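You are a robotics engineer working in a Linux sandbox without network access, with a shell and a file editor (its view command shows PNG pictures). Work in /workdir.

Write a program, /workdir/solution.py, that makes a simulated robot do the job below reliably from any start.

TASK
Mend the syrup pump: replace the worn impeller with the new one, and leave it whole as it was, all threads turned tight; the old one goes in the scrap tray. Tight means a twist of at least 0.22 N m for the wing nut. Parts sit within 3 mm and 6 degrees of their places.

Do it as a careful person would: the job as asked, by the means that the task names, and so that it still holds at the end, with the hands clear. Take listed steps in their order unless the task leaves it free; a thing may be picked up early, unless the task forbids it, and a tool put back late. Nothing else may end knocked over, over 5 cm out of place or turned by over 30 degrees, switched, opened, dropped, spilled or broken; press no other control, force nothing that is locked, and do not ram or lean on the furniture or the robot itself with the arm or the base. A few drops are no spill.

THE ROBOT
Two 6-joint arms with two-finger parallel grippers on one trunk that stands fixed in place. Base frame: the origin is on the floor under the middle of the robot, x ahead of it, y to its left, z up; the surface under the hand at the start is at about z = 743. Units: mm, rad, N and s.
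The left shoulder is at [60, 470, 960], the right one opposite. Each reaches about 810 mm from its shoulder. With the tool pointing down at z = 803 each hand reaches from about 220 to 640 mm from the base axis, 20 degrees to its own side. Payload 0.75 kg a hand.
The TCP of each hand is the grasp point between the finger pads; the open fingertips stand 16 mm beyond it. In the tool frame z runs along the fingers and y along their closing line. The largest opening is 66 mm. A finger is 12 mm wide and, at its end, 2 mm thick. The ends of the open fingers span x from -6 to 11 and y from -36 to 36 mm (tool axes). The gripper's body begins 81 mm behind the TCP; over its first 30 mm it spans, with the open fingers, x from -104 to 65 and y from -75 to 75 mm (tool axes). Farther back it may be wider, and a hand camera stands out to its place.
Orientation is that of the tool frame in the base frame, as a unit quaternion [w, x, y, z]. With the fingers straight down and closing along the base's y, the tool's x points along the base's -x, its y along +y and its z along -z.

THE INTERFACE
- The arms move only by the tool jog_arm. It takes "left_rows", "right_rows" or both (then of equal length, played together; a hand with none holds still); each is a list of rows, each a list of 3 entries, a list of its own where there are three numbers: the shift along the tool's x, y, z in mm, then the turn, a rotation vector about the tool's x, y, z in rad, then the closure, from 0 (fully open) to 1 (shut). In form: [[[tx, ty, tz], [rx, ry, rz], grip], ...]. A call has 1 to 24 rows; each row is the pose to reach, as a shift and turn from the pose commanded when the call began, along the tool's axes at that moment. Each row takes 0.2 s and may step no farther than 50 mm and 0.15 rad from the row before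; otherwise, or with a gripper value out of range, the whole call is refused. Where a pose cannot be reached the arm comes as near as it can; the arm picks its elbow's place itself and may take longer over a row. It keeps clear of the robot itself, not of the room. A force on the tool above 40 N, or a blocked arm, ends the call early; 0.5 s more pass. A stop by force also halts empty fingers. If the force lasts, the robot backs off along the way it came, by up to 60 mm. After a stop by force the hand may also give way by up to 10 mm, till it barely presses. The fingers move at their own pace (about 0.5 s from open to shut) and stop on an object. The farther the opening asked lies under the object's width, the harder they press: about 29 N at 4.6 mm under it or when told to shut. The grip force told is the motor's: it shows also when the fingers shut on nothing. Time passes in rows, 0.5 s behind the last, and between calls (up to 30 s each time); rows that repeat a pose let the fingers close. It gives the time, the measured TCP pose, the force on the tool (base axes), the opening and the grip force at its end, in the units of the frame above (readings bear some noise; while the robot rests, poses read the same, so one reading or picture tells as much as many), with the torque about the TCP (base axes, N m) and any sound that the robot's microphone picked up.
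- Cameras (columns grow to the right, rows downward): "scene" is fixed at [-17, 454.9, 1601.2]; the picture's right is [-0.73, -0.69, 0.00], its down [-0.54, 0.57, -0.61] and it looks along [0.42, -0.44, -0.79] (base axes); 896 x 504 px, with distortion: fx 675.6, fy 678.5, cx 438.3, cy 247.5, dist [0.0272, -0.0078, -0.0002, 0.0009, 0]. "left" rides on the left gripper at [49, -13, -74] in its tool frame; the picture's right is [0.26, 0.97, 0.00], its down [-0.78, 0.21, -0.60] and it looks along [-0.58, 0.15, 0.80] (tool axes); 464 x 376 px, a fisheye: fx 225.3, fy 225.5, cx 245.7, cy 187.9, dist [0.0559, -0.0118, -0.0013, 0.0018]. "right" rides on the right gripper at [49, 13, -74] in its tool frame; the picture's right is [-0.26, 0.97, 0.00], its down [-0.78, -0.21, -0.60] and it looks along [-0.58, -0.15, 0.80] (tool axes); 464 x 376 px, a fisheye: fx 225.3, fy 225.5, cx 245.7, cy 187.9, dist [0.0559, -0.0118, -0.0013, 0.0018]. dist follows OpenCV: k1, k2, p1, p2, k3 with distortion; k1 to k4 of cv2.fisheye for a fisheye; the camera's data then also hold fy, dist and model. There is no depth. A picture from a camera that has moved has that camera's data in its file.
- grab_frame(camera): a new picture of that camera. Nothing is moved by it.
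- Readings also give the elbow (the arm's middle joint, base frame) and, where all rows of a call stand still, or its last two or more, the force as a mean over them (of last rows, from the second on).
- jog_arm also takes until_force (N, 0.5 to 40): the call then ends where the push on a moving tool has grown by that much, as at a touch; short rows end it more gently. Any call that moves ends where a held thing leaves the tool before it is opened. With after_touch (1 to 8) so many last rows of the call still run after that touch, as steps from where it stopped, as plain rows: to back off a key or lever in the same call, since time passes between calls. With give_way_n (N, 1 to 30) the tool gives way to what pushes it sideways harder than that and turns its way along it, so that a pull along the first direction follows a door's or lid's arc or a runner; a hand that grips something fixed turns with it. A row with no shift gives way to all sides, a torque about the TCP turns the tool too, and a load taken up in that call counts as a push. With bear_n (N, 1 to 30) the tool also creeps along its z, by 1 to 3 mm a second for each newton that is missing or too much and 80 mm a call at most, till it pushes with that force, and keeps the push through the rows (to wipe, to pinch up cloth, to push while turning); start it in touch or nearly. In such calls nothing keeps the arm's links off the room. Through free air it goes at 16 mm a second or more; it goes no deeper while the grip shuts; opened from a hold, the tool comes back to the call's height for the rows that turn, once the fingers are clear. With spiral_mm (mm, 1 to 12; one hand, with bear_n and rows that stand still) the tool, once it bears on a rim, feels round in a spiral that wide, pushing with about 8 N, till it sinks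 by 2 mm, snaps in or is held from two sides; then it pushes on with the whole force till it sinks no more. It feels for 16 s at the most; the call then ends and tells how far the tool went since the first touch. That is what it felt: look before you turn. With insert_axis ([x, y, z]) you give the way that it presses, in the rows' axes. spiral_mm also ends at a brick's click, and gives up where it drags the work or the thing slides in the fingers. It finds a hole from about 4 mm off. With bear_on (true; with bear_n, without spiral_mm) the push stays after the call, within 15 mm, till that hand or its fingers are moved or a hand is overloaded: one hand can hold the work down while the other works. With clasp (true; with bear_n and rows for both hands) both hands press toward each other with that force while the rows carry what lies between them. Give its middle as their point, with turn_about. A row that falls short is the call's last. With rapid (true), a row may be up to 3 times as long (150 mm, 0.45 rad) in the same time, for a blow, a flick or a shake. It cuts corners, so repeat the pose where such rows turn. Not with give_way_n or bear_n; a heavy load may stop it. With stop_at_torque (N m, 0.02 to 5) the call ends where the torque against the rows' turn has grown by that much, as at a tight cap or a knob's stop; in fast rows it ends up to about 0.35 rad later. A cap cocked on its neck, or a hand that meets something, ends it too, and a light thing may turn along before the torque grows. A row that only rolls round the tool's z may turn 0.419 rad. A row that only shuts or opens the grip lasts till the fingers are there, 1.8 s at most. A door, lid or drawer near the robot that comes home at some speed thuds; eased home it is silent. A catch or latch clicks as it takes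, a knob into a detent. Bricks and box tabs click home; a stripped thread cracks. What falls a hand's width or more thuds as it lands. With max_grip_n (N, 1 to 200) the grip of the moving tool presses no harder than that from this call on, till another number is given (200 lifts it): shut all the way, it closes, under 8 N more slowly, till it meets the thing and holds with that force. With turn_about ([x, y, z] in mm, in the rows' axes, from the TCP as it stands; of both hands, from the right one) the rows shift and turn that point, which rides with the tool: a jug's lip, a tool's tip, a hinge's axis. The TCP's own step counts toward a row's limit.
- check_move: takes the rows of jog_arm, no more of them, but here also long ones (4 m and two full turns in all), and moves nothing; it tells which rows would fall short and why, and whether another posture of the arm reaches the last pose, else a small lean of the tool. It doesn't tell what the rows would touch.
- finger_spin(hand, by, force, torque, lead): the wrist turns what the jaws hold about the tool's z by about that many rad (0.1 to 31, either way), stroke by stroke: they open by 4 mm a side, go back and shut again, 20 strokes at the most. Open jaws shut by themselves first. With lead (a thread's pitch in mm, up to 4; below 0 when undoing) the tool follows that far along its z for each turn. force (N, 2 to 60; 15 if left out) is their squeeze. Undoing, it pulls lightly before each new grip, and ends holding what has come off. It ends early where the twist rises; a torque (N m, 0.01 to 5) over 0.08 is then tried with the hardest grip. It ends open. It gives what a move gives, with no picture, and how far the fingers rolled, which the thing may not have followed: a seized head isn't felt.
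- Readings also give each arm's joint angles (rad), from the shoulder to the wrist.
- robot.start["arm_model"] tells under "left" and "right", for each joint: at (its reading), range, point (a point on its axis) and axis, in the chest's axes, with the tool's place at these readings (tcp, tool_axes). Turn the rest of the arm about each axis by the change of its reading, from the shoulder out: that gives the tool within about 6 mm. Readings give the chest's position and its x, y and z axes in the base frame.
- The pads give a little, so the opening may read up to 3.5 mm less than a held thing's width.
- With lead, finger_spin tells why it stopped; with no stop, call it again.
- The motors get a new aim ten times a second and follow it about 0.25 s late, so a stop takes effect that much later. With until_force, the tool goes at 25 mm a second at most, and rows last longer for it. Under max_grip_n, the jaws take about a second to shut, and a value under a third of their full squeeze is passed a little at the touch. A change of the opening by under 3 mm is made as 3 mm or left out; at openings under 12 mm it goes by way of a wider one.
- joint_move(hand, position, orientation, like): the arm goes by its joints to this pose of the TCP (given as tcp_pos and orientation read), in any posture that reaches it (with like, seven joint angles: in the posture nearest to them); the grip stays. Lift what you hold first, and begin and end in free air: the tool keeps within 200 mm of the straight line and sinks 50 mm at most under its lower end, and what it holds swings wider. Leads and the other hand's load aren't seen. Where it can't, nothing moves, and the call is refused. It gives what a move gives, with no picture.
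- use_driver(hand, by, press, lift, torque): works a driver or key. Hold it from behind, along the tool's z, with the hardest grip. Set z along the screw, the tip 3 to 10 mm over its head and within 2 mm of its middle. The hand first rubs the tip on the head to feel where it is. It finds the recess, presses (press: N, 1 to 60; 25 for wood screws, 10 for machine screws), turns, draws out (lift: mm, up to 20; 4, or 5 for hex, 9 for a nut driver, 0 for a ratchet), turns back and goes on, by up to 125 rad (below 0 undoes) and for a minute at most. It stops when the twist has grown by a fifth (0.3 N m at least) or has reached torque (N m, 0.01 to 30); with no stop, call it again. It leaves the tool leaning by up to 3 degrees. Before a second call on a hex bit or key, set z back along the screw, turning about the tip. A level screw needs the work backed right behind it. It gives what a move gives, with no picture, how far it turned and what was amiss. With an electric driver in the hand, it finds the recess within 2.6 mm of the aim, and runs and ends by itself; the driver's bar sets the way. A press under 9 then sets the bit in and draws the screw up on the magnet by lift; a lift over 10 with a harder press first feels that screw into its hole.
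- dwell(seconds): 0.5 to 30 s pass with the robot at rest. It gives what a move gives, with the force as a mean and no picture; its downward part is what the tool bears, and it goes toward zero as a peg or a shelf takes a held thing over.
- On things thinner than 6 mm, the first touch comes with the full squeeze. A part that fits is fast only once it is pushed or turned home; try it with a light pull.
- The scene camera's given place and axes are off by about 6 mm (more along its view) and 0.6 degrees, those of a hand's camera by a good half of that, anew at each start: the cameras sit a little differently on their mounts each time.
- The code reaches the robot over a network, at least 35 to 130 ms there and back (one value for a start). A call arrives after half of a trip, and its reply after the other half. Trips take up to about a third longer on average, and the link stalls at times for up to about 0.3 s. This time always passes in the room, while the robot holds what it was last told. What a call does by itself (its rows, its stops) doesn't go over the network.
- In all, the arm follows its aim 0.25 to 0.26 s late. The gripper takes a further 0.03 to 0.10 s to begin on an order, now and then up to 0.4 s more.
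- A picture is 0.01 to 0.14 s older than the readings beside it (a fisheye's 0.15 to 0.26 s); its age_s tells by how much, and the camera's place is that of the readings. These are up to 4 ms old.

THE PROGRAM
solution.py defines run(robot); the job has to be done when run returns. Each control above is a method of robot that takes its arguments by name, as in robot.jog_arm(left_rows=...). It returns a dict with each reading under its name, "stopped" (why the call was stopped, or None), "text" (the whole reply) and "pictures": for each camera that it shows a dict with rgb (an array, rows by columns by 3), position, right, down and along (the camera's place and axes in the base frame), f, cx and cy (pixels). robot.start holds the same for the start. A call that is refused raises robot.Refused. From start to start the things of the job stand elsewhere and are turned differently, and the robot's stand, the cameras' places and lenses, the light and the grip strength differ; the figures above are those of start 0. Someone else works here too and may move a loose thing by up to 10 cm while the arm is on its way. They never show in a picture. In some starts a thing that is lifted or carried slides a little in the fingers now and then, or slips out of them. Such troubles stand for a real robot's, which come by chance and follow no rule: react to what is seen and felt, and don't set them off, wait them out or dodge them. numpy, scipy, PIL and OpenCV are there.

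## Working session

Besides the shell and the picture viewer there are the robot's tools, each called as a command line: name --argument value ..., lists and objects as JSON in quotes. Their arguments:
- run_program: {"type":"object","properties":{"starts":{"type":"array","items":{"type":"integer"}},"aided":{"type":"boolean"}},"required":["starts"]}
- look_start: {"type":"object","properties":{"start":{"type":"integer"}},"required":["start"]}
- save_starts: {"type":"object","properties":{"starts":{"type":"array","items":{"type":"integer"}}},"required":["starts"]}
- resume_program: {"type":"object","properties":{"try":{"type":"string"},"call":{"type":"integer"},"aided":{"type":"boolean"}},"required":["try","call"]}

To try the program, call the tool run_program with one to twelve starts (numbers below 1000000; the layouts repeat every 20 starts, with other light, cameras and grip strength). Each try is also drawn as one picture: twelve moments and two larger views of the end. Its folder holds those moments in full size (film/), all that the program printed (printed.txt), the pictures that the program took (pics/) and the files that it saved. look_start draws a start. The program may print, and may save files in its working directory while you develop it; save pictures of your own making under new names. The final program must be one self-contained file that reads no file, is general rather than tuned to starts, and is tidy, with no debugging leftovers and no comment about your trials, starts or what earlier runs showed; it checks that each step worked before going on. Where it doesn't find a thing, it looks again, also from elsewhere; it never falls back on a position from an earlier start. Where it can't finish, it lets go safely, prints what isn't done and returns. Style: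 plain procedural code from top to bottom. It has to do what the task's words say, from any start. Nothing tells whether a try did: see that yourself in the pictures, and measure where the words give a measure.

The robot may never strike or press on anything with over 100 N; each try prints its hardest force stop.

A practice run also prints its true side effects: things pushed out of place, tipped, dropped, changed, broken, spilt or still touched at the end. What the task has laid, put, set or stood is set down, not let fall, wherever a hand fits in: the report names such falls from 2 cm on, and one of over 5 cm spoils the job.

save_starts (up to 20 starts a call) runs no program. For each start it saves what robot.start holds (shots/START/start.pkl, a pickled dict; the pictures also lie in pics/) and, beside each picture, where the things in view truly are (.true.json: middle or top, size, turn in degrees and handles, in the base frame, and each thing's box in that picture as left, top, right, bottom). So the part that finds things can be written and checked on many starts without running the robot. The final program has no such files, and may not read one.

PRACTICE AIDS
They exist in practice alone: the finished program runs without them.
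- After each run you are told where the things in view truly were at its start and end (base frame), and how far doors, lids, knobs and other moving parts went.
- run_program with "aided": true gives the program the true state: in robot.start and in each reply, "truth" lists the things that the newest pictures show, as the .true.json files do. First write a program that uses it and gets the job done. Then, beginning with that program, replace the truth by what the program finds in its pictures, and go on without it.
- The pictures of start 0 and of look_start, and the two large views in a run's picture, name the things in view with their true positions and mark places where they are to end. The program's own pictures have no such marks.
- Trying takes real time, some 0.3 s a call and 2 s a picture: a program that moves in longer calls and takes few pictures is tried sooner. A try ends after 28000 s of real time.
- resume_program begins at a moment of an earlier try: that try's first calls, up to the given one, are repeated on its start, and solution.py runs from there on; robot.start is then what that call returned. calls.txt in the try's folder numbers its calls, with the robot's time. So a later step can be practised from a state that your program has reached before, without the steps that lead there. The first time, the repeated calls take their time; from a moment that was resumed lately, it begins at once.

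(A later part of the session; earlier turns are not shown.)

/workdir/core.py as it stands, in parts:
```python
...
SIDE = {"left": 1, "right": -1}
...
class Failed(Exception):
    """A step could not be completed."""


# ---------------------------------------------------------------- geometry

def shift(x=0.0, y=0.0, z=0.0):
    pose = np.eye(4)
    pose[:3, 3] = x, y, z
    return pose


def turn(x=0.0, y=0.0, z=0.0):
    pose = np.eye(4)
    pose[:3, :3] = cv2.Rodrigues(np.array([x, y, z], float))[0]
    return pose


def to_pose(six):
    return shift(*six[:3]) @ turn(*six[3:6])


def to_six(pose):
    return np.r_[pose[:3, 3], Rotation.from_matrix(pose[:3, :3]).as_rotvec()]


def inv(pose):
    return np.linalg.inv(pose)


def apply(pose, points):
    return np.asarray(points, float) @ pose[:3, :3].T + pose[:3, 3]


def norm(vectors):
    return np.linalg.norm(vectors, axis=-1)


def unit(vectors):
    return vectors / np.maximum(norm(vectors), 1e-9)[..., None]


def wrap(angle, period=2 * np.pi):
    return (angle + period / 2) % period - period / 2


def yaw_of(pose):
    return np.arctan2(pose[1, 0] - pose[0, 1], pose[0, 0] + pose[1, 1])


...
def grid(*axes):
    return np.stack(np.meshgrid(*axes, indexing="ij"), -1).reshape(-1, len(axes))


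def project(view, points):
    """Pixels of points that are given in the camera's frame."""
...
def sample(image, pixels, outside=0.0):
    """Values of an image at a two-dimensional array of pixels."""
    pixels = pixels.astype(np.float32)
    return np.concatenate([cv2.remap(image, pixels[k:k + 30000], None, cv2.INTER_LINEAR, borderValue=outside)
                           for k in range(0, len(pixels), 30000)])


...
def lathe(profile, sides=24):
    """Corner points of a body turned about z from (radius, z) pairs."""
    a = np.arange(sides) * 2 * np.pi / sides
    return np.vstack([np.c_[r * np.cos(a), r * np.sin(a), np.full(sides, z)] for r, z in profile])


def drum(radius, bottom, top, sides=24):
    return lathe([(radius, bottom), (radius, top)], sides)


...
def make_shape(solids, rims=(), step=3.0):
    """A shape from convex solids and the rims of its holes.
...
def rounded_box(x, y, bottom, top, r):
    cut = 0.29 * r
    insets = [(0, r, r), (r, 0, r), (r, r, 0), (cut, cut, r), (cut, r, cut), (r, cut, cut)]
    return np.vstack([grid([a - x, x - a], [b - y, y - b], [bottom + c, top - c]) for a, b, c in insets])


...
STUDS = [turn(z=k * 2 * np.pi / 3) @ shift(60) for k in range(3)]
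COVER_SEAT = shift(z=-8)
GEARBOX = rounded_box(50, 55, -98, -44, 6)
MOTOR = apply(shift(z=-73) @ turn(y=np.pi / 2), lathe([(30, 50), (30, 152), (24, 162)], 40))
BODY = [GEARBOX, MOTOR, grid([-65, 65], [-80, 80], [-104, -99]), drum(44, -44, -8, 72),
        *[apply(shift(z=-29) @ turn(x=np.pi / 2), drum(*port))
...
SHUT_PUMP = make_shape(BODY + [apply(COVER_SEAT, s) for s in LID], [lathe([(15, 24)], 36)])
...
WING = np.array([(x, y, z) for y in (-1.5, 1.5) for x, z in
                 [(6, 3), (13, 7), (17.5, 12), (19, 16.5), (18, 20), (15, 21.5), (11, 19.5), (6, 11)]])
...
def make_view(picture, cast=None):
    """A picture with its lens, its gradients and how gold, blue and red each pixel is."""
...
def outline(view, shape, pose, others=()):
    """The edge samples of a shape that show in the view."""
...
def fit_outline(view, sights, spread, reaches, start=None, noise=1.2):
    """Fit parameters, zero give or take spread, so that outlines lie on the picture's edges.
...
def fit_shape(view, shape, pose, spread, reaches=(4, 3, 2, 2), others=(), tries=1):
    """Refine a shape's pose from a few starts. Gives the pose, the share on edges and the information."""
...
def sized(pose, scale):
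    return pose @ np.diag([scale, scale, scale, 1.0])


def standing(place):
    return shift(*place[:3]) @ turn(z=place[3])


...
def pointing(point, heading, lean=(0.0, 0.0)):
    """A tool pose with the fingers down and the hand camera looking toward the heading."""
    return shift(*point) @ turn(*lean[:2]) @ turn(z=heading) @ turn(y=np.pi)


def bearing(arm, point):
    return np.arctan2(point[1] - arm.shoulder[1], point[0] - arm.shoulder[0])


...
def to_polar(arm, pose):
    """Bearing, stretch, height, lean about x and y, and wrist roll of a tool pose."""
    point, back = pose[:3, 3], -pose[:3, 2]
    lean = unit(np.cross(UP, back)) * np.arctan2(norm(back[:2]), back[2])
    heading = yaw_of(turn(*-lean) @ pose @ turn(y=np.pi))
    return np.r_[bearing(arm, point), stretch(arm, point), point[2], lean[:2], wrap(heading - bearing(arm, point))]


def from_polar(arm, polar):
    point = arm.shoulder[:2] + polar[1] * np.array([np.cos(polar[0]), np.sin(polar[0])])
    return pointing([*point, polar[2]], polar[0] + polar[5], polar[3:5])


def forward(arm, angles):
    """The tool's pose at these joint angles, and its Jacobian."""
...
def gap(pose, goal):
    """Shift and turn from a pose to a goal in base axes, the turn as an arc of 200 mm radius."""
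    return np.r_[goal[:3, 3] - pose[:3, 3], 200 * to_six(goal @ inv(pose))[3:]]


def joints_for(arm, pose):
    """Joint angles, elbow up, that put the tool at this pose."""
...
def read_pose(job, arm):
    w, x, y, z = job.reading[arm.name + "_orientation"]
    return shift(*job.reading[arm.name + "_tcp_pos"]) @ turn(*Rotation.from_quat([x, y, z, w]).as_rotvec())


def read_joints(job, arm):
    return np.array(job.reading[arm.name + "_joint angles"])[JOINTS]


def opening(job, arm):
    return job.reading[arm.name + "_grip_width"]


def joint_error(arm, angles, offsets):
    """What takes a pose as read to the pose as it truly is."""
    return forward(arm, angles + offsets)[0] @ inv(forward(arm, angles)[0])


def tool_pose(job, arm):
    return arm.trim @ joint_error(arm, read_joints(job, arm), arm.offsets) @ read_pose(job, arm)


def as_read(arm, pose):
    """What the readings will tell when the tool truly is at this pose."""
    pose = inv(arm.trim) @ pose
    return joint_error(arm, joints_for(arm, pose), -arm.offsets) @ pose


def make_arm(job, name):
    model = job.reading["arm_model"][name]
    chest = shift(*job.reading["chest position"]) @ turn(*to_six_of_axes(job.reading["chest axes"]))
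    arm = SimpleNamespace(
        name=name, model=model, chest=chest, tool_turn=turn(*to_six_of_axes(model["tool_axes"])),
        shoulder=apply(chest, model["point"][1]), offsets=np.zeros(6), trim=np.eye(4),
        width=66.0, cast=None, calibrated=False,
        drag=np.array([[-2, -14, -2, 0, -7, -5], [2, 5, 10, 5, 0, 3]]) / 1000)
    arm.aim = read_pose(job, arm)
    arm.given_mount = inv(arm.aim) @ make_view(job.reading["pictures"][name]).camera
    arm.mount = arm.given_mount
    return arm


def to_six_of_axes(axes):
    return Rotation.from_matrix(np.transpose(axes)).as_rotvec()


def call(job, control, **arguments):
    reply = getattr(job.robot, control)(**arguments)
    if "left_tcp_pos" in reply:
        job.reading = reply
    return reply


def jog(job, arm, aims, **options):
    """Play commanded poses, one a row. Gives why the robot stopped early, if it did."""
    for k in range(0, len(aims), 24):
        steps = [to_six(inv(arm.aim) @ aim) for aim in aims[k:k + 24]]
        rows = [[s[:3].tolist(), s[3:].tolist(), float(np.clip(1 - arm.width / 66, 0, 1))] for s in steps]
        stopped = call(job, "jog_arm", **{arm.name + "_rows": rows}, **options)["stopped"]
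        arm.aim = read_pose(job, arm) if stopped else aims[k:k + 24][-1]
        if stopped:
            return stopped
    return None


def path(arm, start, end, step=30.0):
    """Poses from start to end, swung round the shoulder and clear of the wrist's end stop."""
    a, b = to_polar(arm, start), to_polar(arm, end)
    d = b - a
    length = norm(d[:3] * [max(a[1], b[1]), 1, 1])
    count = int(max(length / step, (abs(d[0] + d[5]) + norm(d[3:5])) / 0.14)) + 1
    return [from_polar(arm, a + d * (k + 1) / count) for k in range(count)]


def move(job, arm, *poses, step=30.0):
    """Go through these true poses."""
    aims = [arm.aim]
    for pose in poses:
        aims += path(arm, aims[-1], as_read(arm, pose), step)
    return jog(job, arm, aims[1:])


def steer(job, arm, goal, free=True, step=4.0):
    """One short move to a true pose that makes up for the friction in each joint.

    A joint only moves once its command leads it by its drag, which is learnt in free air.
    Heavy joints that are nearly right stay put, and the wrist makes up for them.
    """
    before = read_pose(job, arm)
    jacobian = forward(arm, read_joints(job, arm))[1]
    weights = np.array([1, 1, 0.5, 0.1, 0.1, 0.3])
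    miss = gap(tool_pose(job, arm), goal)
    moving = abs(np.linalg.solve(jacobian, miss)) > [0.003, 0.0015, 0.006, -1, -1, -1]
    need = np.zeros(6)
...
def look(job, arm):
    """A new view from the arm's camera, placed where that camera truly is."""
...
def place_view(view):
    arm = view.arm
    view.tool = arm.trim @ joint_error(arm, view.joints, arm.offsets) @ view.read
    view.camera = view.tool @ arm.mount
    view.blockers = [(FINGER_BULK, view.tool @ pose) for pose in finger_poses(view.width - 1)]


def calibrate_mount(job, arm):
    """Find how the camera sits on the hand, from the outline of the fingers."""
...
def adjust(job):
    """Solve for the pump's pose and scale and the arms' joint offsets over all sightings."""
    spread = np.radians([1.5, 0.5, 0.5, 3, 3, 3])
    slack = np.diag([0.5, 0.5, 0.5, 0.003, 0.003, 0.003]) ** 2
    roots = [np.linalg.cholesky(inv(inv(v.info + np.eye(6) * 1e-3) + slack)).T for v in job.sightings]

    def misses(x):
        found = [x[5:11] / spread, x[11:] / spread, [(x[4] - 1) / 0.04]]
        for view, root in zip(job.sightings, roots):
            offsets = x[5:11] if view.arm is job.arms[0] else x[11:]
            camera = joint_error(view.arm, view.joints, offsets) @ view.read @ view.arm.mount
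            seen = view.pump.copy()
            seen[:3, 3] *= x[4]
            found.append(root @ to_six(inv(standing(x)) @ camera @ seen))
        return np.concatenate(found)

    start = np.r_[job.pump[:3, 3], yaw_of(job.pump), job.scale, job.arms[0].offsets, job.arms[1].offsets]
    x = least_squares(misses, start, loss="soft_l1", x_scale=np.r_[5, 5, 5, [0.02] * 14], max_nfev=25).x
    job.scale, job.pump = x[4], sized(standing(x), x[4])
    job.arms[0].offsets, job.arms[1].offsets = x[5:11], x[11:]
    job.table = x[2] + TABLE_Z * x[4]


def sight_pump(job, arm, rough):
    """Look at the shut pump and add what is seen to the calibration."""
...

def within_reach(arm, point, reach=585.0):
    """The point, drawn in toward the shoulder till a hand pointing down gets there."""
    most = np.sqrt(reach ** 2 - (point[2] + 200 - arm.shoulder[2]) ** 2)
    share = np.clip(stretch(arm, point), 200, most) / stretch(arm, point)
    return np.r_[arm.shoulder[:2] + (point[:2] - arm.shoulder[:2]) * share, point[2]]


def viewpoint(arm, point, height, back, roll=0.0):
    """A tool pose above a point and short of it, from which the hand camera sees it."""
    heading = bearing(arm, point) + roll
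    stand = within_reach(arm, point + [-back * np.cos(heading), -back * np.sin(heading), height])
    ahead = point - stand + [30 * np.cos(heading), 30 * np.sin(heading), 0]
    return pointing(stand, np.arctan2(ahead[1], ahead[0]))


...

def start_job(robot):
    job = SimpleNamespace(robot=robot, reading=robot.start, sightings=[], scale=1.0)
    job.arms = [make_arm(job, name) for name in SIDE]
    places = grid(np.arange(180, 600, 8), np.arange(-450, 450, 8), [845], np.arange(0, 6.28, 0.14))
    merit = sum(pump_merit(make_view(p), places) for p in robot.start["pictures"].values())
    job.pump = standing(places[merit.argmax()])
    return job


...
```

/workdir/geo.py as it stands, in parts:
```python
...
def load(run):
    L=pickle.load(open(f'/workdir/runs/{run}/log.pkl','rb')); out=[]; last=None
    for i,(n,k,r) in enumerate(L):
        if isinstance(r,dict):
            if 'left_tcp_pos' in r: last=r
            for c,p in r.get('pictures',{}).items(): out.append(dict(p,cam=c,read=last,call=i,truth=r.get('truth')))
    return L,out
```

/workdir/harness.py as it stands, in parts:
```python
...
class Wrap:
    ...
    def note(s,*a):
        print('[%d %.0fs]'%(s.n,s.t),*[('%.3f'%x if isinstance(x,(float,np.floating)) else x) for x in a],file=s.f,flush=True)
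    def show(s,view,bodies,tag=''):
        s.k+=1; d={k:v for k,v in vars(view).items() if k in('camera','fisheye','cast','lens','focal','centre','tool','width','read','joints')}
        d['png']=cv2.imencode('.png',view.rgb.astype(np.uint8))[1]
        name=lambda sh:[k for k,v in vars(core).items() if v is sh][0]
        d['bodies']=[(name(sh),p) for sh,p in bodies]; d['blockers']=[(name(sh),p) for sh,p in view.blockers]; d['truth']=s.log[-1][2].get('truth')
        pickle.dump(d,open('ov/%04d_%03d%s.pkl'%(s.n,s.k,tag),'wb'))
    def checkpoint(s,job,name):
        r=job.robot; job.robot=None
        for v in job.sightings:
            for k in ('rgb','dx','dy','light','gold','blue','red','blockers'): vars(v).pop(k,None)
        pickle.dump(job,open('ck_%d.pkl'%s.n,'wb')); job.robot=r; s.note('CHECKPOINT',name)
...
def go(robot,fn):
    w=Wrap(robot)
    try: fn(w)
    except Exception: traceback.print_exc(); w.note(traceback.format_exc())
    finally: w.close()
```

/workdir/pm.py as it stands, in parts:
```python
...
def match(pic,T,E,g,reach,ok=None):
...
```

View /workdir/tmp/a.png

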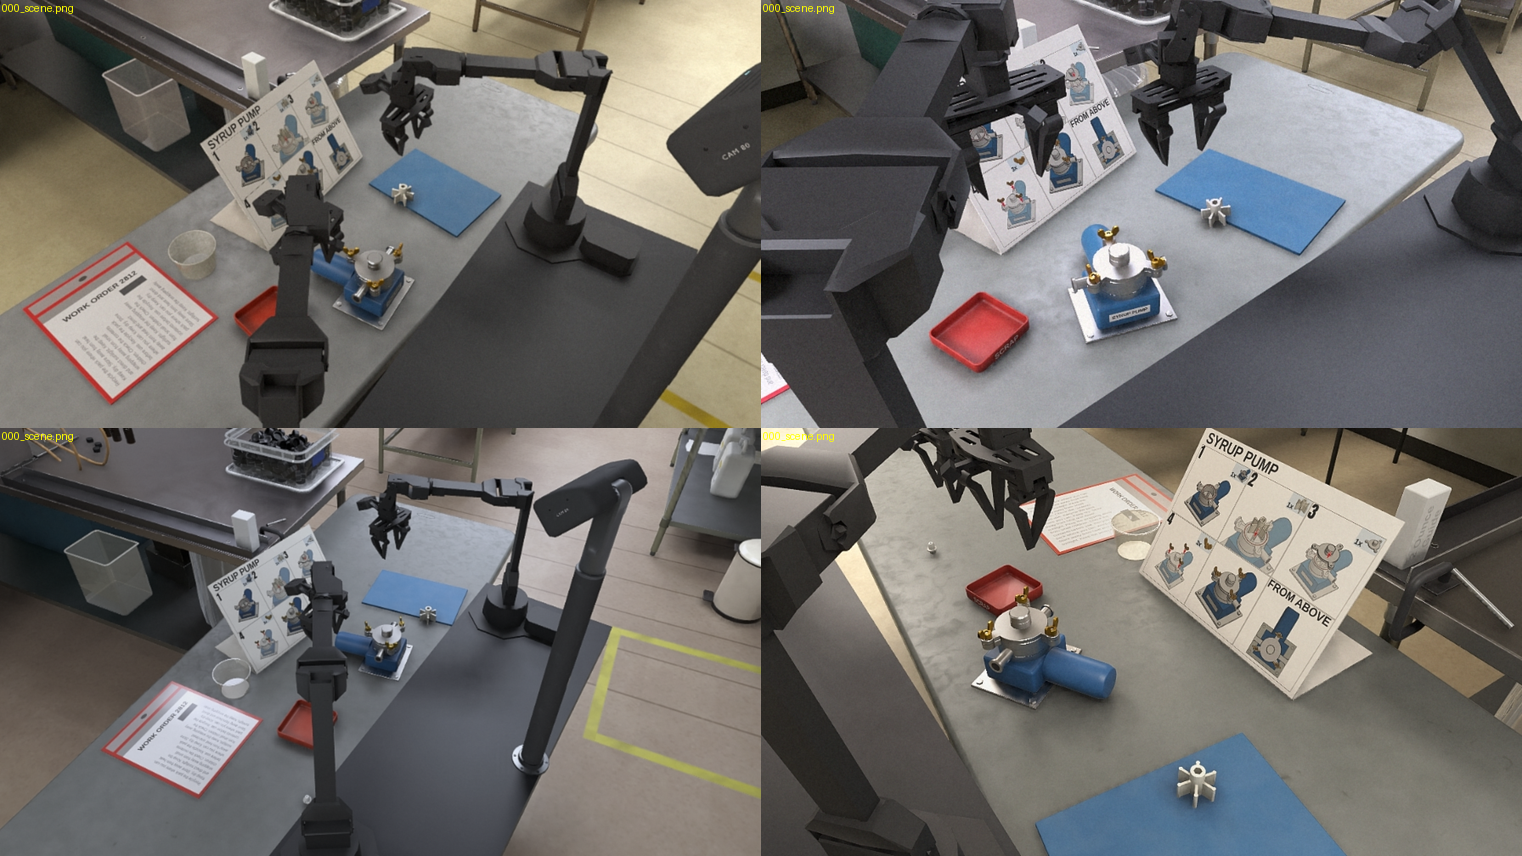

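```bash
cd /workdir && python3 - <<'E'
import re
def sub(f,a,b):
    s=open(f).read(); assert a in s,(f,a); open(f,'w').write(s.replace(a,b))
def cut(f,a,b,new):
    s=open(f).read(); i=s.index(a); j=s.index(b,i) if b else len(s); open(f,'w').write(s[:i]+new+s[j:])
f='src/b_shapes.py'
sub(f,"rounded_box(50, 55, -98, -44, 6)","rounded_box(50, 55, -98, -48, 5)")
sub(f,"(30, 152), (24, 162)","(30, 151), (25, 163)")
sub(f,"drum(44, -44, -8, 72)","drum(44, -48, -8, 72)")
cut(f,"WING =","JAW =",'''WING = np.array([(x, y, z) for y in (-1.75, 1.75) for x, z in
                 [(5, 1.5), (12, 3.1), (19, 12.6), (18, 19.7), (16.1, 21.2), (9.4, 21.5), (5, 10)]])
NUT = make_shape([lathe([(7.3, 0), (7.3, 9.6), (6.7, 10.6)]), WING, WING * [-1, 1, 1]],
                 [lathe([(3.1, 10.6)], 16)], 1.2)
''')
f='src/d_motion.py'
cut(f,"def tool_pose","def to_six_of_axes",'''def tool_pose(job, arm):
    return joint_error(arm, read_joints(job, arm), arm.offsets) @ read_pose(job, arm)


def push_on(job, arm):
    """The upward force on the tool, with the joints' friction in it."""
    return job.reading[arm.name + "_ft_force"][2]


def make_arm(job, name):
    """An arm's model and state.

    offsets take its joint readings to the truth, and bias takes wanted readings to commands.
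    drag is how far a command has to lead a joint to move it; way is where each last went.
    goal is the true pose last asked for, and aim the pose that was commanded for it.
    """
    model = job.reading["arm_model"][name]
    chest = shift(*job.reading["chest position"]) @ turn(*to_six_of_axes(job.reading["chest axes"]))
    arm = SimpleNamespace(
        name=name, model=model, chest=chest, tool_turn=turn(*to_six_of_axes(model["tool_axes"])),
        shoulder=apply(chest, model["point"][1]), offsets=np.zeros(6), calibration=np.zeros(6),
        drag=np.zeros(6), width=66.0, cast=None, parked=False, load=None)
    accept_pose(job, arm)
    arm.given_mount = inv(arm.aim) @ make_view(job.reading["pictures"][name]).camera
    arm.mount = arm.given_mount
    return arm


def accept_pose(job, arm):
    """Start commanding afresh from where the arm stands."""
    arm.aim, arm.goal, arm.trail = read_pose(job, arm), tool_pose(job, arm), read_joints(job, arm)
    arm.bias, arm.way = np.zeros(6), np.zeros(6)


''')
cut(f,"def jog(",None,'''def jog(job, arm, aims, **options):
    """Play commanded poses, one a row. Raises Stopped if the robot ends them early."""
    for k in range(0, len(aims), 24):
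        steps = [to_six(inv(arm.aim) @ aim).round(5) for aim in aims[k:k + 24]]
        rows = [[s[:3].tolist(), s[3:].tolist(), float(np.clip(1 - arm.width / 66, 0, 1))] for s in steps]
        stopped = call(job, "jog_arm", **{arm.name + "_rows": rows}, **options)["stopped"]
        arm.aim = arm.aim @ to_pose(steps[-1])
        if stopped:
            accept_pose(job, arm)
            raise Stopped(stopped)


def drive(job, arm, poses, rest=1):
    """Go through true poses, one a row, leading each joint by its drag. Then rest for some rows."""
    aims = []
    for pose in poses:
        angles = joints_for(arm, pose) - arm.offsets + arm.bias
        arm.way = np.where(abs(angles - arm.trail) > 0.0011, np.sign(angles - arm.trail), arm.way)
        arm.trail = np.clip(arm.trail, angles - 0.001, angles + 0.001)
        last, aim = (aims or [arm.aim])[-1], forward(arm, angles + arm.way * arm.drag)[0]
        step = to_six(inv(last) @ aim)
        count = int(max(norm(step[:3]) / 48, norm(step[3:]) / 0.148)) + 1
        aims += [last @ to_pose(step * (k + 1) / count) for k in range(count)]
    arm.goal, arm.parked = poses[-1], False
    jog(job, arm, aims + aims[-1:] * rest)


def path(arm, start, end, step):
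    """Poses from start to end, swung round the shoulder and clear of the wrist's end stop."""
    a, b = to_polar(arm, start), to_polar(arm, end)
    d = b - a
    length = norm(d[:3] * [max(a[1], b[1]), 1, 1])
    count = int(max(length / step, (abs(d[0] + d[5]) + norm(d[3:5])) / 0.135)) + 1
    return [from_polar(arm, a + d * (k + 1) / count) for k in range(count)]


def move(job, arm, *poses, step=25.0, rest=2):
    """Go through these true poses, easing into the last."""
    rows = [arm.goal]
    for pose in poses:
        rows += path(arm, rows[-1], pose, step)
    drive(job, arm, rows[1:-1] + path(arm, *rows[-2:], min(step, 9)), rest)


def correct(job, arm, gain, height=True):
    """Add a share of the tool's miss to the bias; with the height left alone, the heavy joints rest."""
    jacobian = forward(arm, read_joints(job, arm))[1]
    miss = gap(tool_pose(job, arm), arm.goal)
    used = np.array([True, height, height, True, True, True])
    weights = np.array([1, 1, height, 0.1, 0.1, 0.3])
    arm.bias[used] += gain * np.linalg.lstsq(jacobian[:, used] * weights[:, None], miss * weights, rcond=None)[0]


def settle(job, arm, goal, across=1.0, along=1.2, tries=8):
    """Move to a pose nearby and correct till the tool is there. Gives whether it got there."""
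    for k in range(tries + 1):
        miss = gap(tool_pose(job, arm), goal)
        level = abs(miss[2]) < along and norm(miss[3:5]) < 4
        there = level and norm(miss[:2]) < across and abs(miss[5]) < 6 * across
        if there or k == tries:
            note("settle", k, miss.round(1))
            arm.bias += joints_for(arm, arm.goal) - joints_for(arm, goal)
            arm.goal = goal
            return there
        correct(job, arm, 0.75 if k else 1.0, height=k == 0 or not level)
        move(job, arm, goal, step=8, rest=1)


def roll(job, arm, angle, step=0.4, **options):
    """Roll the wrist once the fingers are set; a positive angle does a right-hand thread up."""
    count = int(abs(angle) / step) + 1
    arm.goal = arm.goal @ turn(z=angle)
    jog(job, arm, [arm.aim @ turn(z=angle * k / count) for k in [*range(count + 1), count]], **options)


def set_opening(job, arm, width, **options):
    arm.width = width
    jog(job, arm, [arm.aim], **options)
    return opening(job, arm)


def overreach(arm, pose):
    """How much too far out a tool pose lies for the arm; below zero it is in reach."""
    wrist = apply(pose, [0, 0, -200]) - arm.shoulder
    return norm(wrist[:2]) - np.sqrt(594 ** 2 - wrist[2] ** 2)


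def raised(arm, pose, height):
    """The pose at this height at least, drawn in toward the shoulder as far as that needs."""
    pose = shift(z=max(height - pose[2, 3], 0)) @ pose
    return shift(*unit(arm.shoulder[:2] - pose[:2, 3]) * max(overreach(arm, pose), 0)) @ pose


def travel(job, arm, goal):
    """Go up, across and down to a pose, with the other arm out of the way."""
    for other in job.arms:
        if other is not arm and not other.parked:
            park(job, other)
    clear = job.pump[2, 3] + 95
    if norm(gap(arm.goal, goal)[:2]) < 40:
        clear = min(clear, max(arm.goal[2, 3], goal[2, 3]))
    move(job, arm, raised(arm, arm.goal, clear), raised(arm, goal, clear), raised(arm, goal, 0), step=30, rest=3)


def park(job, arm):
    home = pointing(arm.shoulder + [270, 90 * SIDE[arm.name], 90], 0.0)
    move(job, arm, raised(arm, arm.goal, job.pump[2, 3] + 110), home, step=35, rest=0)
    arm.parked = True


''')
sub('src/a_geometry.py','''    """A step could not be completed."""
''','''    """A step could not be completed."""


class Stopped(Failed):
    """The robot ended a move early."""
''')
f='src/e_calibrate.py'
sub(f,"arm.trim @ ","")
sub(f,"    job.arms[0].offsets, job.arms[1].offsets = x[5:11], x[11:]\n","    for arm, offsets in zip(job.arms, (x[5:11], x[11:])):\n        arm.offsets = arm.calibration = offsets\n")
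cut(f,"def within_reach","def start_job",'''def viewpoint(arm, point, height, back, twist=0.0):
    """A tool pose above a point and short of it, from which the hand camera sees it."""
    heading = bearing(arm, point) + twist
    way = np.array([np.cos(heading), np.sin(heading), 0])
    stand = raised(arm, pointing(point - back * way, heading), point[2] + height)[:3, 3]
    ahead = point - stand + 30 * way
    return pointing(stand, np.arctan2(ahead[1], ahead[0]))


def measure_drag(job, arm):
    """Work shoulder and elbow up and down to see how far their commands must lead them."""
    angles, nudge, leads = joints_for(arm, arm.aim), np.array([0, 0.01, 0.005, 0, 0, 0]), []
    for steps in ((-2, -4, -5, -6, -7, -7, -7), (-5, -3, -2, -1, 0, 0, 0)):
        jog(job, arm, [forward(arm, angles + k * nudge)[0] for k in steps])
        leads.append(angles + steps[-1] * nudge - read_joints(job, arm))
    arm.drag = np.clip((leads[1] - leads[0]) * [0, 0.4, 0.25, 0, 0, 0], 0, 0.025)
    note("drag", arm.name, 1000 * leads[0], 1000 * leads[1])


def calibrate(job, arm):
    """Circle the shut pump to learn where it stands and how the arm's readings are off."""
    travel(job, arm, viewpoint(arm, job.pump[:3, 3], 130, 40))
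    measure_drag(job, arm)
    calibrate_mount(job, arm)
    seen = sight_pump(job, arm, True)
    for height, back, twist in ((100, 30, 1.2), (65, 20, 0.5), (60, 110, 0), (100, 30, -1.2), (65, 20, -0.4),
                                (150, 0, 0), (90, 60, 0.8), (90, 60, -0.8)):
        move(job, arm, viewpoint(arm, job.pump[:3, 3], height if seen else 140, back, twist), rest=3)
        seen += sight_pump(job, arm, seen < 2)
        if seen == 6:
            break
    if seen < 4:
        raise Failed("the %s camera doesn't find the pump" % arm.name)


def anchor(job, arm, others=()):
    """Look at the pump and let the play in the arm's joints, or a slide of the pump, explain what is seen."""
    view = look(job, arm)
    random = np.random.default_rng(0)

    def slid(x):
        return job.pump @ standing([x[6], x[7], 0, x[8]])

    def pump_at(x):
        camera = joint_error(arm, view.joints, arm.calibration + x[:6]) @ view.read @ arm.mount
        return view.camera @ inv(camera) @ slid(x)

    if arm.load:
        others = [*others, (arm.load.shape, view.tool @ arm.load.held)]
    sights = [(outline(view, job.shape, job.pump, others), pump_at)]
    start = np.r_[arm.offsets - arm.calibration, 0, 0, 0]
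    for slide, tries in ((0.05, 5), (5.0, 25)):
        spread = np.array([0.003, 0.003, 0.004, 0.008, 0.008, 0.025, slide, slide, slide / 100])
        x, share, _ = max((fit_outline(view, sights, spread, (6, 4, 3, 2, 1.5), start + random.normal(0, spread) * (k > 0))
                           for k in range(tries)), key=lambda fit: fit[1])
        note("anchor", share, (1000 * x[:6]).round(), x[6:])
        if share > 0.42:
            job.pump, arm.offsets = slid(x), arm.calibration + x[:6]
            before = view.tool
            place_view(view)
            arm.goal = view.tool @ inv(before) @ arm.goal
            break
    return view


''')
sub(f,"sightings=[], scale=1.0)","sightings=[], scale=1.0, shape=SHUT_PUMP)")
open('edit.py','w').write('''def sub(f,a,b):
    f='/workdir/src/'+f+'.py'; s=open(f).read(); assert s.count(a)==1,(f,a,s.count(a)); open(f,'w').write(s.replace(a,b))
def cut(f,a,b,new):
    f='/workdir/src/'+f+'.py'; s=open(f).read(); i=s.index(a); j=s.index(b,i+1) if b else len(s); open(f,'w').write(s[:i]+new+s[j:])
def put(new,after=None):
    """replace functions by name, or insert after a function"""
    import re,glob
    for body in re.split(r'\\n\\n\\n(?=def )',new.strip('\\n')):
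        name=re.match(r'def (\\w+)',body)[1]; done=False
        for n,keep in ((name,False),(after,True)):
            for f in sorted(glob.glob('/workdir/src/*.py')):
                s=open(f).read(); m=n and not done and re.search(r'^def %s\\(.*?\\n\\n\\n'%n,s,re.S|re.M)
                if m: open(f,'w').write(s[:m.end() if keep else m.start()]+body+'\\n\\n\\n'+s[m.end():]); done=True
        assert done,name; after=name
def drop(*names):
    import re,glob
    for f in glob.glob('/workdir/src/*.py'):
        s=open(f).read()
        for n in names: s=re.sub(r'^def %s\\(.*?\\n\\n\\n'%n,'',s,1,re.S|re.M)
        open(f,'w').write(s)
''')
E
cat > src/f_work.py <<'E'
# ---------------------------------------------------------------- handling parts

def rigid(pose):
    return sized(pose, 1 / norm(pose[:3, 0]))


def make_part(name, shape, hold, girth, period, pose=None):
    """A part that is gripped at height hold, where it is girth wide, and looks the same every period."""
    return SimpleNamespace(name=name, shape=shape, hold=hold, girth=girth, period=period, pose=pose, held=None)


def grip_pose(part, pose, heading, lean=0.0):
    """The tool pose that grips a part at this pose, the fingers leaning out toward the heading."""
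    return (rigid(pose @ shift(z=part.hold)) @ turn(z=heading - yaw_of(pose)) @ turn(y=np.pi - lean)
            @ shift(-1.0, 0, -10))


def heading_for(arm, part, pose, twist=0.0):
    """The heading in line with the part that comes nearest to this twist of the wrist."""
    wanted = bearing(arm, pose[:3, 3]) + twist
    return wanted + wrap(yaw_of(pose) - wanted, part.period)


def shut_on(job, arm, part):
    """Shut the fingers. Gives whether they hold the part where they should."""
    width = set_opening(job, arm, 0)
    note("shut", part.name, width, job.reading[arm.name + "_finger_force"])
    return -3.5 < width - part.girth * job.scale < 2.5


def see_held(job, arm, view):
    """Measure how the load sits in the fingers."""
    part = arm.load
    pose, share, _ = fit_shape(view, part.shape, view.tool @ part.held, [1.5, 1.5, 1.5, 0.03, 0.03, 0.06],
                               (6, 4, 3, 2), tries=8)
    note("held", share, to_six(inv(view.tool @ part.held) @ pose))
    show(view, [(part.shape, pose), (job.shape, job.pump)])
    if share > 0.35:
        part.held = inv(view.tool) @ pose


def lower(job, arm, goal, press=7.0, beyond=5.0, step=1.5):
    """Go down through a pose till something bears the tool. Gives how far above the pose it ends."""
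    level, free = tool_pose(job, arm)[2, 3] - goal[2, 3], []
    while True:
        correct(job, arm, 0.5, height=False)
        level -= step
        drive(job, arm, [shift(z=level) @ goal], rest=2)
        above = tool_pose(job, arm)[2, 3] - goal[2, 3]
        free.append(push_on(job, arm))
        note("lower", level, gap(goal, tool_pose(job, arm)).round(1), job.reading[arm.name + "_ft_force"])
        if free[-1] - np.median(free[:-1] or free) > press or above - level > 9 or above < -beyond:
            return above


def pull(job, arm, force, rise=4.0):
    """Pull on what is gripped, no harder than this. Gives whether it came up."""
    goal, start, free = arm.goal, tool_pose(job, arm), min(push_on(job, arm), 0)
    for level in np.arange(2, rise + 20, 2):
        drive(job, arm, [shift(z=level) @ goal], rest=1)
        note("pull", level, gap(start, tool_pose(job, arm)).round(1), job.reading[arm.name + "_ft_force"], opening(job, arm))
        if free - push_on(job, arm) > force:
            break
        if tool_pose(job, arm)[2, 3] - start[2, 3] > rise:
            return True
    drive(job, arm, [goal])
    return False


def set_down(job, arm, place):
    """Stand the load on a surface and let go."""
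    part = arm.load
    travel(job, arm, shift(z=35) @ place @ inv(part.held))
    see_held(job, arm, look(job, arm))
    goal = place @ inv(part.held)
    settle(job, arm, shift(z=9) @ goal, 2.5, 2.5)
    lower(job, arm, goal, 6, 16)
    part.pose, arm.load = tool_pose(job, arm) @ part.held, None
    set_opening(job, arm, part.girth + 18)
    move(job, arm, shift(z=45) @ arm.goal, step=12)


# ---------------------------------------------------------------- the wing nuts

def see_nut(job, view, nut):
    """Find the nut on its stud. Gives how far it stands above the cover, or None if it isn't there."""
    seat = job.pump @ nut.stud
    wings = grid([-16, -13, -10, 10, 13, 16], [0], [12, 20])
    poses = [seat @ shift(z=z) @ turn(z=a) for a in np.arange(0, np.pi, 0.1) for z in (0, 3, 6)]
    gold = sample(view.gold, np.array([project(view, apply(inv(view.camera) @ pose, wings)) for pose in poses])).mean(1)
    starts = [poses[k] for k in np.argsort(-gold)[[0, 2, 5, 9, 14, 20]]]
    pose, share, _ = max((fit_shape(view, NUT, start, [0.5, 0.5, 2, 0.005, 0.005, 0.12]) for start in starts),
                         key=lambda fit: fit[1])
    note("nut", gold.max(), share, to_six(inv(seat) @ pose))
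    show(view, [(job.shape, job.pump), (NUT, pose)])
    if share < 0.35:
        return None
    nut.pose = pose
    return (inv(seat) @ pose)[2, 3]


def grip_nut(job, arm, nut, twist):
    """From above the stud or round it, grip the nut's barrel with the wrist near this twist. Gives its height."""
    for attempt in range(5):
        height = see_nut(job, anchor(job, arm), nut)
        if height is None:
            raise Failed("no nut")
        goal = shift(z=max(0, 2 - height)) @ grip_pose(nut, nut.pose, heading_for(arm, nut, nut.pose, twist))
        swing = to_polar(arm, arm.goal)[5] - to_polar(arm, goal)[5]
        far = norm(gap(arm.goal, goal)[:3]) > 12
        if abs(swing) > 0.3:
            roll(job, arm, swing)
        settle(job, arm, shift(z=6 * far) @ goal, 1.3 + far, 1.3 + far)
        if far or abs(swing) > 1:
            continue
        if shut_on(job, arm, nut):
            return height
        set_opening(job, arm, 52)
    raise Failed("the fingers don't get hold of a wing nut")


def undo_nut(job, arm, nut):
    """Turn a nut off its stud in half turns and lift it."""
    seat = job.pump @ nut.stud
    arm.width = 52
    travel(job, arm, shift(z=42) @ grip_pose(nut, seat, bearing(arm, seat[:3, 3]) - 1.4))
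    for stroke in range(30):
        height = grip_nut(job, arm, nut, -1.4)
        nut.held = inv(tool_pose(job, arm)) @ nut.pose
        swing = min(np.pi, 2.95 - to_polar(arm, arm.goal)[5])
        roll(job, arm, -swing)
        note("rolled", opening(job, arm), job.reading[arm.name + "_ft_force"], job.reading[arm.name + "_ft_torque"])
        if (height > 5.2 or stroke > 13) and pull(job, arm, 10):
            arm.load = nut
            move(job, arm, shift(z=35) @ arm.goal, step=10)
            see_held(job, arm, look(job, arm))
            return
        arm.width = 52
        roll(job, arm, np.pi)
    raise Failed("a wing nut doesn't come off")


E
python3 build.py && cat > solution.py <<'E'
import sys; sys.path.insert(0,'/workdir')
import harness,pickle
from core import *
def main(w):
    job=start_job(w); L,R=job.arms
    calibrate(job,R); calibrate(job,L)
    w.note(job.pump[:3,3],np.degrees(yaw_of(job.pump)),job.scale,job.table,np.degrees(L.offsets),np.degrees(R.offsets))
    job.nuts=[make_part('nut',NUT,7.5,14.6,np.pi) for s in STUDS]
    for n,s in zip(job.nuts,STUDS): n.stud=s
    for a in (L,R):
        for x in (330,410):
            travel(job,a,pointing([x,a.shoulder[1]-60*SIDE[a.name],job.table+260],0)); w.show(look(job,a),[])
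    w.checkpoint(job,'cal')
    for k,spot in ((1,(340,-420)),):
        n=job.nuts[k]; undo_nut(job,R,n)
        q=np.r_[spot,job.table+8]; set_down(job,R,sized(standing([*q,bearing(R,q)+yaw_of(turn(y=np.pi)@n.held)]),job.scale)); w.show(look(job,R),[(NUT,n.pose)])
        w.checkpoint(job,'nut')
def run(robot): harness.go(robot,main)
E
```

```text
(no output)
```

run_program --starts '[9,2]' --aided true

```text
start 9: the program ran to its end; ended at 245 s after 162 calls; force stops 0; side effects: none; picture: runs/009_start9/film.png
truly, at the start (base frame, mm): syrup pump middle [389.0, -125.0, 796.0], turned -85.0 degrees; new impeller middle [457.0, -437.0, 770.0], turned 17.0 degrees; pump cover middle [354.0, -129.0, 854.0], turned -85.0 degrees; wing nut middle [401.0, -124.0, 857.0], turned -150.0 degrees; wing nut middle [304.0, -80.0, 857.0], turned 43.0 degrees; wing nut middle [314.0, -186.0, 857.0], turned 94.0 degrees; scrap tray top [488.0, 65.0, 743.0], turned -99.0 degrees; scrap tray middle [488.0, 65.0, 752.0], turned -99.0 degrees; drip insert middle [378.0, 310.0, 752.0], turned -86.0 degrees; spares board middle [406.0, -523.0, 743.0], turned -97.0 degrees; pump leaflet middle [744.0, -302.0, 878.0], turned -87.0 degrees
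truly, at the end (base frame, mm): syrup pump middle [390.0, -125.0, 796.0], turned -85.0 degrees; new impeller middle [457.0, -437.0, 770.0], turned 17.0 degrees; pump cover middle [354.0, -129.0, 854.0], turned -85.0 degrees; wing nut middle [401.0, -124.0, 857.0], turned -150.0 degrees; wing nut middle [344.0, -417.0, 758.0], turned 8.0 degrees; wing nut middle [314.0, -186.0, 857.0], turned 94.0 degrees; scrap tray top [488.0, 65.0, 743.0], turned -99.0 degrees; spares board middle [406.0, -523.0, 743.0], turned -97.0 degrees; drip insert middle [378.0, 310.0, 752.0], turned -86.0 degrees; pump leaflet middle [744.0, -302.0, 878.0], turned -87.0 degrees

start 2: the program ran to its end; ended at 232 s after 147 calls; force stops 0; side effects: none; picture: runs/009_start2/film.png
truly, at the start (base frame, mm): syrup pump middle [384.0, -166.0, 797.0], turned -124.0 degrees; new impeller middle [469.0, -484.0, 771.0], turned -36.0 degrees; pump cover middle [355.0, -146.0, 853.0], turned -124.0 degrees; wing nut middle [393.0, -172.0, 857.0], turned 84.0 degrees; wing nut middle [349.0, -80.0, 857.0], turned -17.0 degrees; wing nut middle [291.0, -164.0, 857.0], turned 95.0 degrees; scrap tray top [419.0, 96.0, 746.0], turned -93.0 degrees; scrap tray middle [419.0, 96.0, 755.0], turned -93.0 degrees; pump leaflet middle [698.0, -299.0, 873.0], turned -99.0 degrees; spares board middle [364.0, -517.0, 746.0], turned -103.0 degrees; drip insert middle [359.0, 321.0, 754.0], turned -88.0 degrees
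truly, at the end (base frame, mm): syrup pump middle [384.0, -166.0, 797.0], turned -124.0 degrees; new impeller middle [469.0, -484.0, 771.0], turned -36.0 degrees; pump cover middle [355.0, -146.0, 853.0], turned -124.0 degrees; wing nut middle [393.0, -172.0, 857.0], turned 84.0 degrees; wing nut middle [339.0, -421.0, 760.0], turned 8.0 degrees; wing nut middle [291.0, -165.0, 857.0], turned 95.0 degrees; scrap tray top [419.0, 96.0, 746.0], turned -93.0 degrees; spares board middle [364.0, -517.0, 746.0], turned -103.0 degrees; pump leaflet middle [698.0, -299.0, 873.0], turned -99.0 degrees; drip insert middle [359.0, 321.0, 754.0], turned -88.0 degrees
```

```bash
cd /workdir; grep -E "drag|sight|CHECK" -A0 runs/009_start2/notes.txt | cut -c1-90; grep -B1 "CHECKPOINT cal" runs/009_start2/notes.txt;  grep -E "drag" runs/009_start9/notes.txt; sed -n '/CHECKPOINT cal/,$p' runs/009_start9/notes.txt | sed -E 's/ +/ /g; s/([0-9]\.[0-9][0-9])[0-9]/\1/g; s/^\[([0-9]+) [0-9]+s\]/\1/' | awk 'NR<26||NR>52'; grep -B1 "CHECKPOINT cal" runs/009_start9/notes.txt
```

```text
[4 15s] drag right [ -0.56  -23.307  -3.227   7.058  -2.055  -3.699] [-0.56   8.693  6.773
--
[9 17s] sight right 0.557 [-6.983 11.384 -2.897  0.001  0.022  0.002]
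[11 21s] sight right 0.525 [ 1.211 -2.643 -0.124  0.011 -0.002 -0.002]
[13 24s] sight right 0.540 [-0.131  0.185  0.321  0.003 -0.003 -0.   ]
[15 27s] sight right 0.551 [-0.348  0.647  0.188  0.01   0.     0.   ]
[17 31s] sight right 0.550 [-0.12  -0.216 -0.117  0.003  0.002 -0.001]
[19 33s] sight right 0.572 [ 0.008  0.205  0.233 -0.003  0.001 -0.002]
[24 50s] drag left [  1.932 -46.726  25.388   4.984 -16.373   4.359] [ 1.932 11.274 -6.612
--
[29 52s] sight left 0.476 [-2.021 -1.406  4.303 -0.046  0.007  0.033]
[31 56s] sight left 0.484 [-3.269 -0.213  2.917 -0.006 -0.005 -0.003]
[33 59s] sight left 0.535 [-0.445 -0.426  1.181 -0.003  0.004 -0.   ]
[35 62s] sight left 0.506 [ 0.975  0.392 -0.209  0.001  0.002  0.001]
[37 64s] sight left 0.525 [ 1.36  -0.894 -1.324  0.003 -0.     0.001]
[39 67s] sight left 0.516 [ 1.049 -0.955 -0.899  0.007 -0.001 -0.002]
--
[49 84s] CHECKPOINT cal
--
[147 232s] CHECKPOINT nut
[39 67s] [ 341.003 -137.874  842.634] -33.994 0.986 740.047 [ 1.011  0.394 -0.051 -2.448  0.62  -0.821] [ 0.741  0.221  0.058 -1.247  0.232  3.943]
[49 84s] CHECKPOINT cal
[4 16s] drag right [ -4.558 -22.748  -9.919   8.992  -0.933  -9.749] [-4.558  8.252  9.081  8.992 -0.933 -9.749]
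[24 51s] drag left [  0.877 -44.384  13.978   3.031 -11.257   1.347] [-1.123  6.616  6.978  3.031 -4.257 -0.653]
49 CHECKPOINT cal
51 anchor 0.58 [ 3. 1. 1. -5. -0. 6.] [ 0.00 -0.00 -0. ]
51 nut 1.00 0.60 [-0.05 -0.26 0.54 0. -0.00 1.71]
53 settle 1 [ 0.7 -1.1 -1.3 -0.2 0. -1.1]
54 anchor 0.50 [-1. 0. 0. 3. 5. -3.] [-0.00 0. 0. ]
54 nut 1.00 0.56 [ 0.20 0.02 1.20 -0. 0. 1.70]
55 settle 1 [-0.1 0. -0.3 -0.8 -1. -1. ]
56 shut nut 14.20 32.70
57 rolled 14.20 [-1.9, -2.9, 12.7] [0.09, 0.03, -0.1]
59 anchor 0.52 [-3. 0. 1. 7. 4. -8.] [-0.00 0.00 0. ]
59 nut 1.00 0.59 [-0.00 -0.04 1.95 -0. -0. 1.69]
62 settle 3 [-1.1 -0.7 -0.8 0.6 -0.2 0.6]
63 shut nut 14.20 32.80
64 rolled 14.20 [-5.2, -7.4, 10.9] [0.13, -0.06, -0.08]
66 anchor 0.51 [-3. 0. 0. 6. 4. -7.] [-0.00 0.00 0. ]
66 nut 1.00 0.57 [0.17 0.06 2.90 0. 0. 1.68]
66 settle 0 [ 0.1 -1. -0.2 0.4 -0.1 -3.3]
67 shut nut 14.20 33.40
68 rolled 14.20 [-6.4, -10.8, 5.4] [0.19, -0.13, -0.06]
70 anchor 0.51 [-3. 0. 0. 6. 4. -8.] [-0.00 0.00 0. ]
70 nut 1.00 0.54 [ 0.08 -0.12 3.07 -0. -0. 1.64]
71 settle 1 [ 0.9 0.2 1.2 1. -0.5 1.1]
72 shut nut 14.20 32.70
73 rolled 14.20 [5.7, 7.0, -0.1] [0.22, 0.09, -0.09]
75 anchor 0.52 [ -2. 1. 0. 6. 4. -10.] [-0.00 0.00 0. ]
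107 pull 2.00 [-0. -0.1 0.1 0. 0. 0. ] [-0.4, -0.4, -1.7] 14.20
108 pull 4.00 [-0. -0.1 0.1 0. 0. 0. ] [-1.2, -2.9, -3.1] 14.20
109 pull 6.00 [ 0. -0.1 0.1 -0. -0. 0. ] [-1.7, -2.3, -4.8] 14.20
110 pull 8.00 [-0.1 -0.2 0.1 -0. -0. 0. ] [-2.9, -2.3, -8.9] 14.20
111 pull 10.00 [-0.2 -0.3 0.2 -0.1 0.4 -0. ] [-4.9, -5.1, -17.9] 14.20
114 anchor 0.52 [-3. 0. 1. 6. 3. -5.] [-0.00 0.00 0. ]
114 nut 1.00 0.58 [-0.03 -0.01 6.27 -0. 0. 1.58]
114 settle 0 [-0.5 -0.3 0.2 -1.1 0. 1.4]
115 shut nut 14.20 32.90
116 rolled 14.20 [-2.5, -1.9, 10.4] [0.05, -0.03, -0.1]
117 pull 2.00 [ 0. -0.1 0.2 0.3 0.5 -0. ] [0.1, 0.4, -2.1] 14.20
118 pull 4.00 [ 0. -0.1 0.2 0.3 0.5 -0. ] [-1.3, 0.0, -4.1] 14.20
119 pull 6.00 [ 0. -0.2 0.2 0.3 0.5 -0. ] [-3.0, -2.9, -7.6] 14.20
120 pull 8.00 [-0.1 -0.2 0.3 0.2 0.5 -0. ] [-3.5, -3.5, -12.2] 14.20
123 anchor 0.53 [-3. 0. 0. 7. 4. -8.] [-0.00 0.00 0. ]
123 nut 1.00 0.59 [-0.02 -0.09 6.58 -0. -0. 1.57]
123 settle 0 [ 0.1 0.1 0.1 -0.5 -0.3 -1.5]
124 shut nut 14.20 33.00
125 rolled 14.20 [-1.9, -0.2, 9.2] [-0.08, 0.01, -0.03]
126 pull 2.00 [-0. -0.1 0.2 -0. 0. -0. ] [-1.4, -1.6, -4.5] 14.20
127 pull 4.00 [-0.1 -0.2 0.2 -0. -0. 0. ] [-1.9, -4.1, -8.6] 14.20
128 pull 6.00 [-0.2 -0.2 0.3 -0.1 0.4 -0. ] [-4.2, -5.5, -18.2] 14.20
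131 anchor 0.52 [-3. 0. 1. 7. 4. -8.] [-0.00 0.00 0. ]
131 nut 1.00 0.58 [-0.07 -0.08 7.03 0. -0. 1.56 ]
131 settle 0 [-0.2 -0.3 0.4 -0.9 -0.1 -3.3]
132 shut nut 14.20 32.80
133 rolled 14.20 [-3.5, -5.4, 10.4] [0.08, -0.11, -0.06]
134 pull 2.00 [-0.1 -0.2 0.2 -0.5 0.3 0.8] [-4.3, -6.1, -8.1] 14.20
135 pull 4.00 [-0.2 -0.2 0.3 -0.5 0.3 0.8] [-4.6, -5.6, -13.9] 14.20
138 anchor 0.51 [-2. 0. 1. 6. 5. -9.] [-0.00 0.00 -0. ]
138 nut 1.00 0.58 [-0.07 -0.35 6.78 0.00 -0. 1.54]
138 settle 0 [ 1. 0.4 -0.4 -0.7 -0.4 -5.3]
139 shut nut 14.20 33.20
140 rolled 14.20 [-1.3, -0.9, 4.1] [-0.02, 0.05, -0.01]
141 pull 2.00 [ 0.1 -0.1 0.6 0.1 -0.4 0.4] [-3.8, -5.1, -5.3] 14.20
142 pull 4.00 [-0.1 -0. 1.1 -0.4 -0.1 0.3] [-3.1, -5.2, -5.9] 14.20
143 pull 6.00 [ 0.1 -0. 1.8 -0.5 0.2 0.3] [-2.1, -2.7, -6.1] 14.20
144 pull 8.00 [ 1.2 1.3 4.9 0.2 -0.8 0.6] [0.2, -1.6, -5.8] 14.20
146 held 0.48 [ 0.26 0.11 0.31 -0.00 0.00 -0.01]
149 held 0.51 [-0.19 -0.05 -0.46 -0.01 -0.00 0.00]
150 settle 1 [-1.3 0.6 0. -0.2 0.2 0.9]
151 lower 7.48 [ 0. -0.8 7.4 0.3 -0.2 -0.9] [2.7, -0.1, 3.1]
152 lower 5.98 [ 0.1 -0.1 5.6 0.4 -0.2 -0.9] [3.0, -0.5, 3.8]
153 lower 4.48 [-0.4 -0. 4.5 -0.8 -1.2 0.8] [2.8, -0.6, 3.9]
154 lower 2.98 [-1.5 -0.3 2. -0.9 0.4 0.8] [0.8, 0.4, 3.9]
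155 lower 1.48 [-1.5 0.4 1.5 -0.3 -0.3 0.4] [-0.2, 0.1, 4.0]
156 lower -0.01 [-1.1 0.8 -0.3 0.5 -0.2 0.8] [-0.4, 0.4, 3.1]
157 lower -1.51 [ 0. 0.1 -2.1 -0.1 -1.5 -1.1] [0.0, -0.3, 2.9]
158 lower -3.01 [ 0. 0.2 -2.4 -0.1 -1.1 -1.1] [-3.5, -1.4, 9.2]
159 lower -4.51 [ 0.5 0.1 -2.6 0.8 -1.3 1.3] [-3.6, -0.4, 14.0]
162 CHECKPOINT nut
[39 69s] [ 337.341 -133.501  847.954] 5.563 1.015 742.351 [ 0.44  -0.251 -0.316  1.313 -1.004 -1.021] [ 1.034  0.107 -0.163 -3.252  0.881  1.319]
[49 86s] CHECKPOINT cal
```

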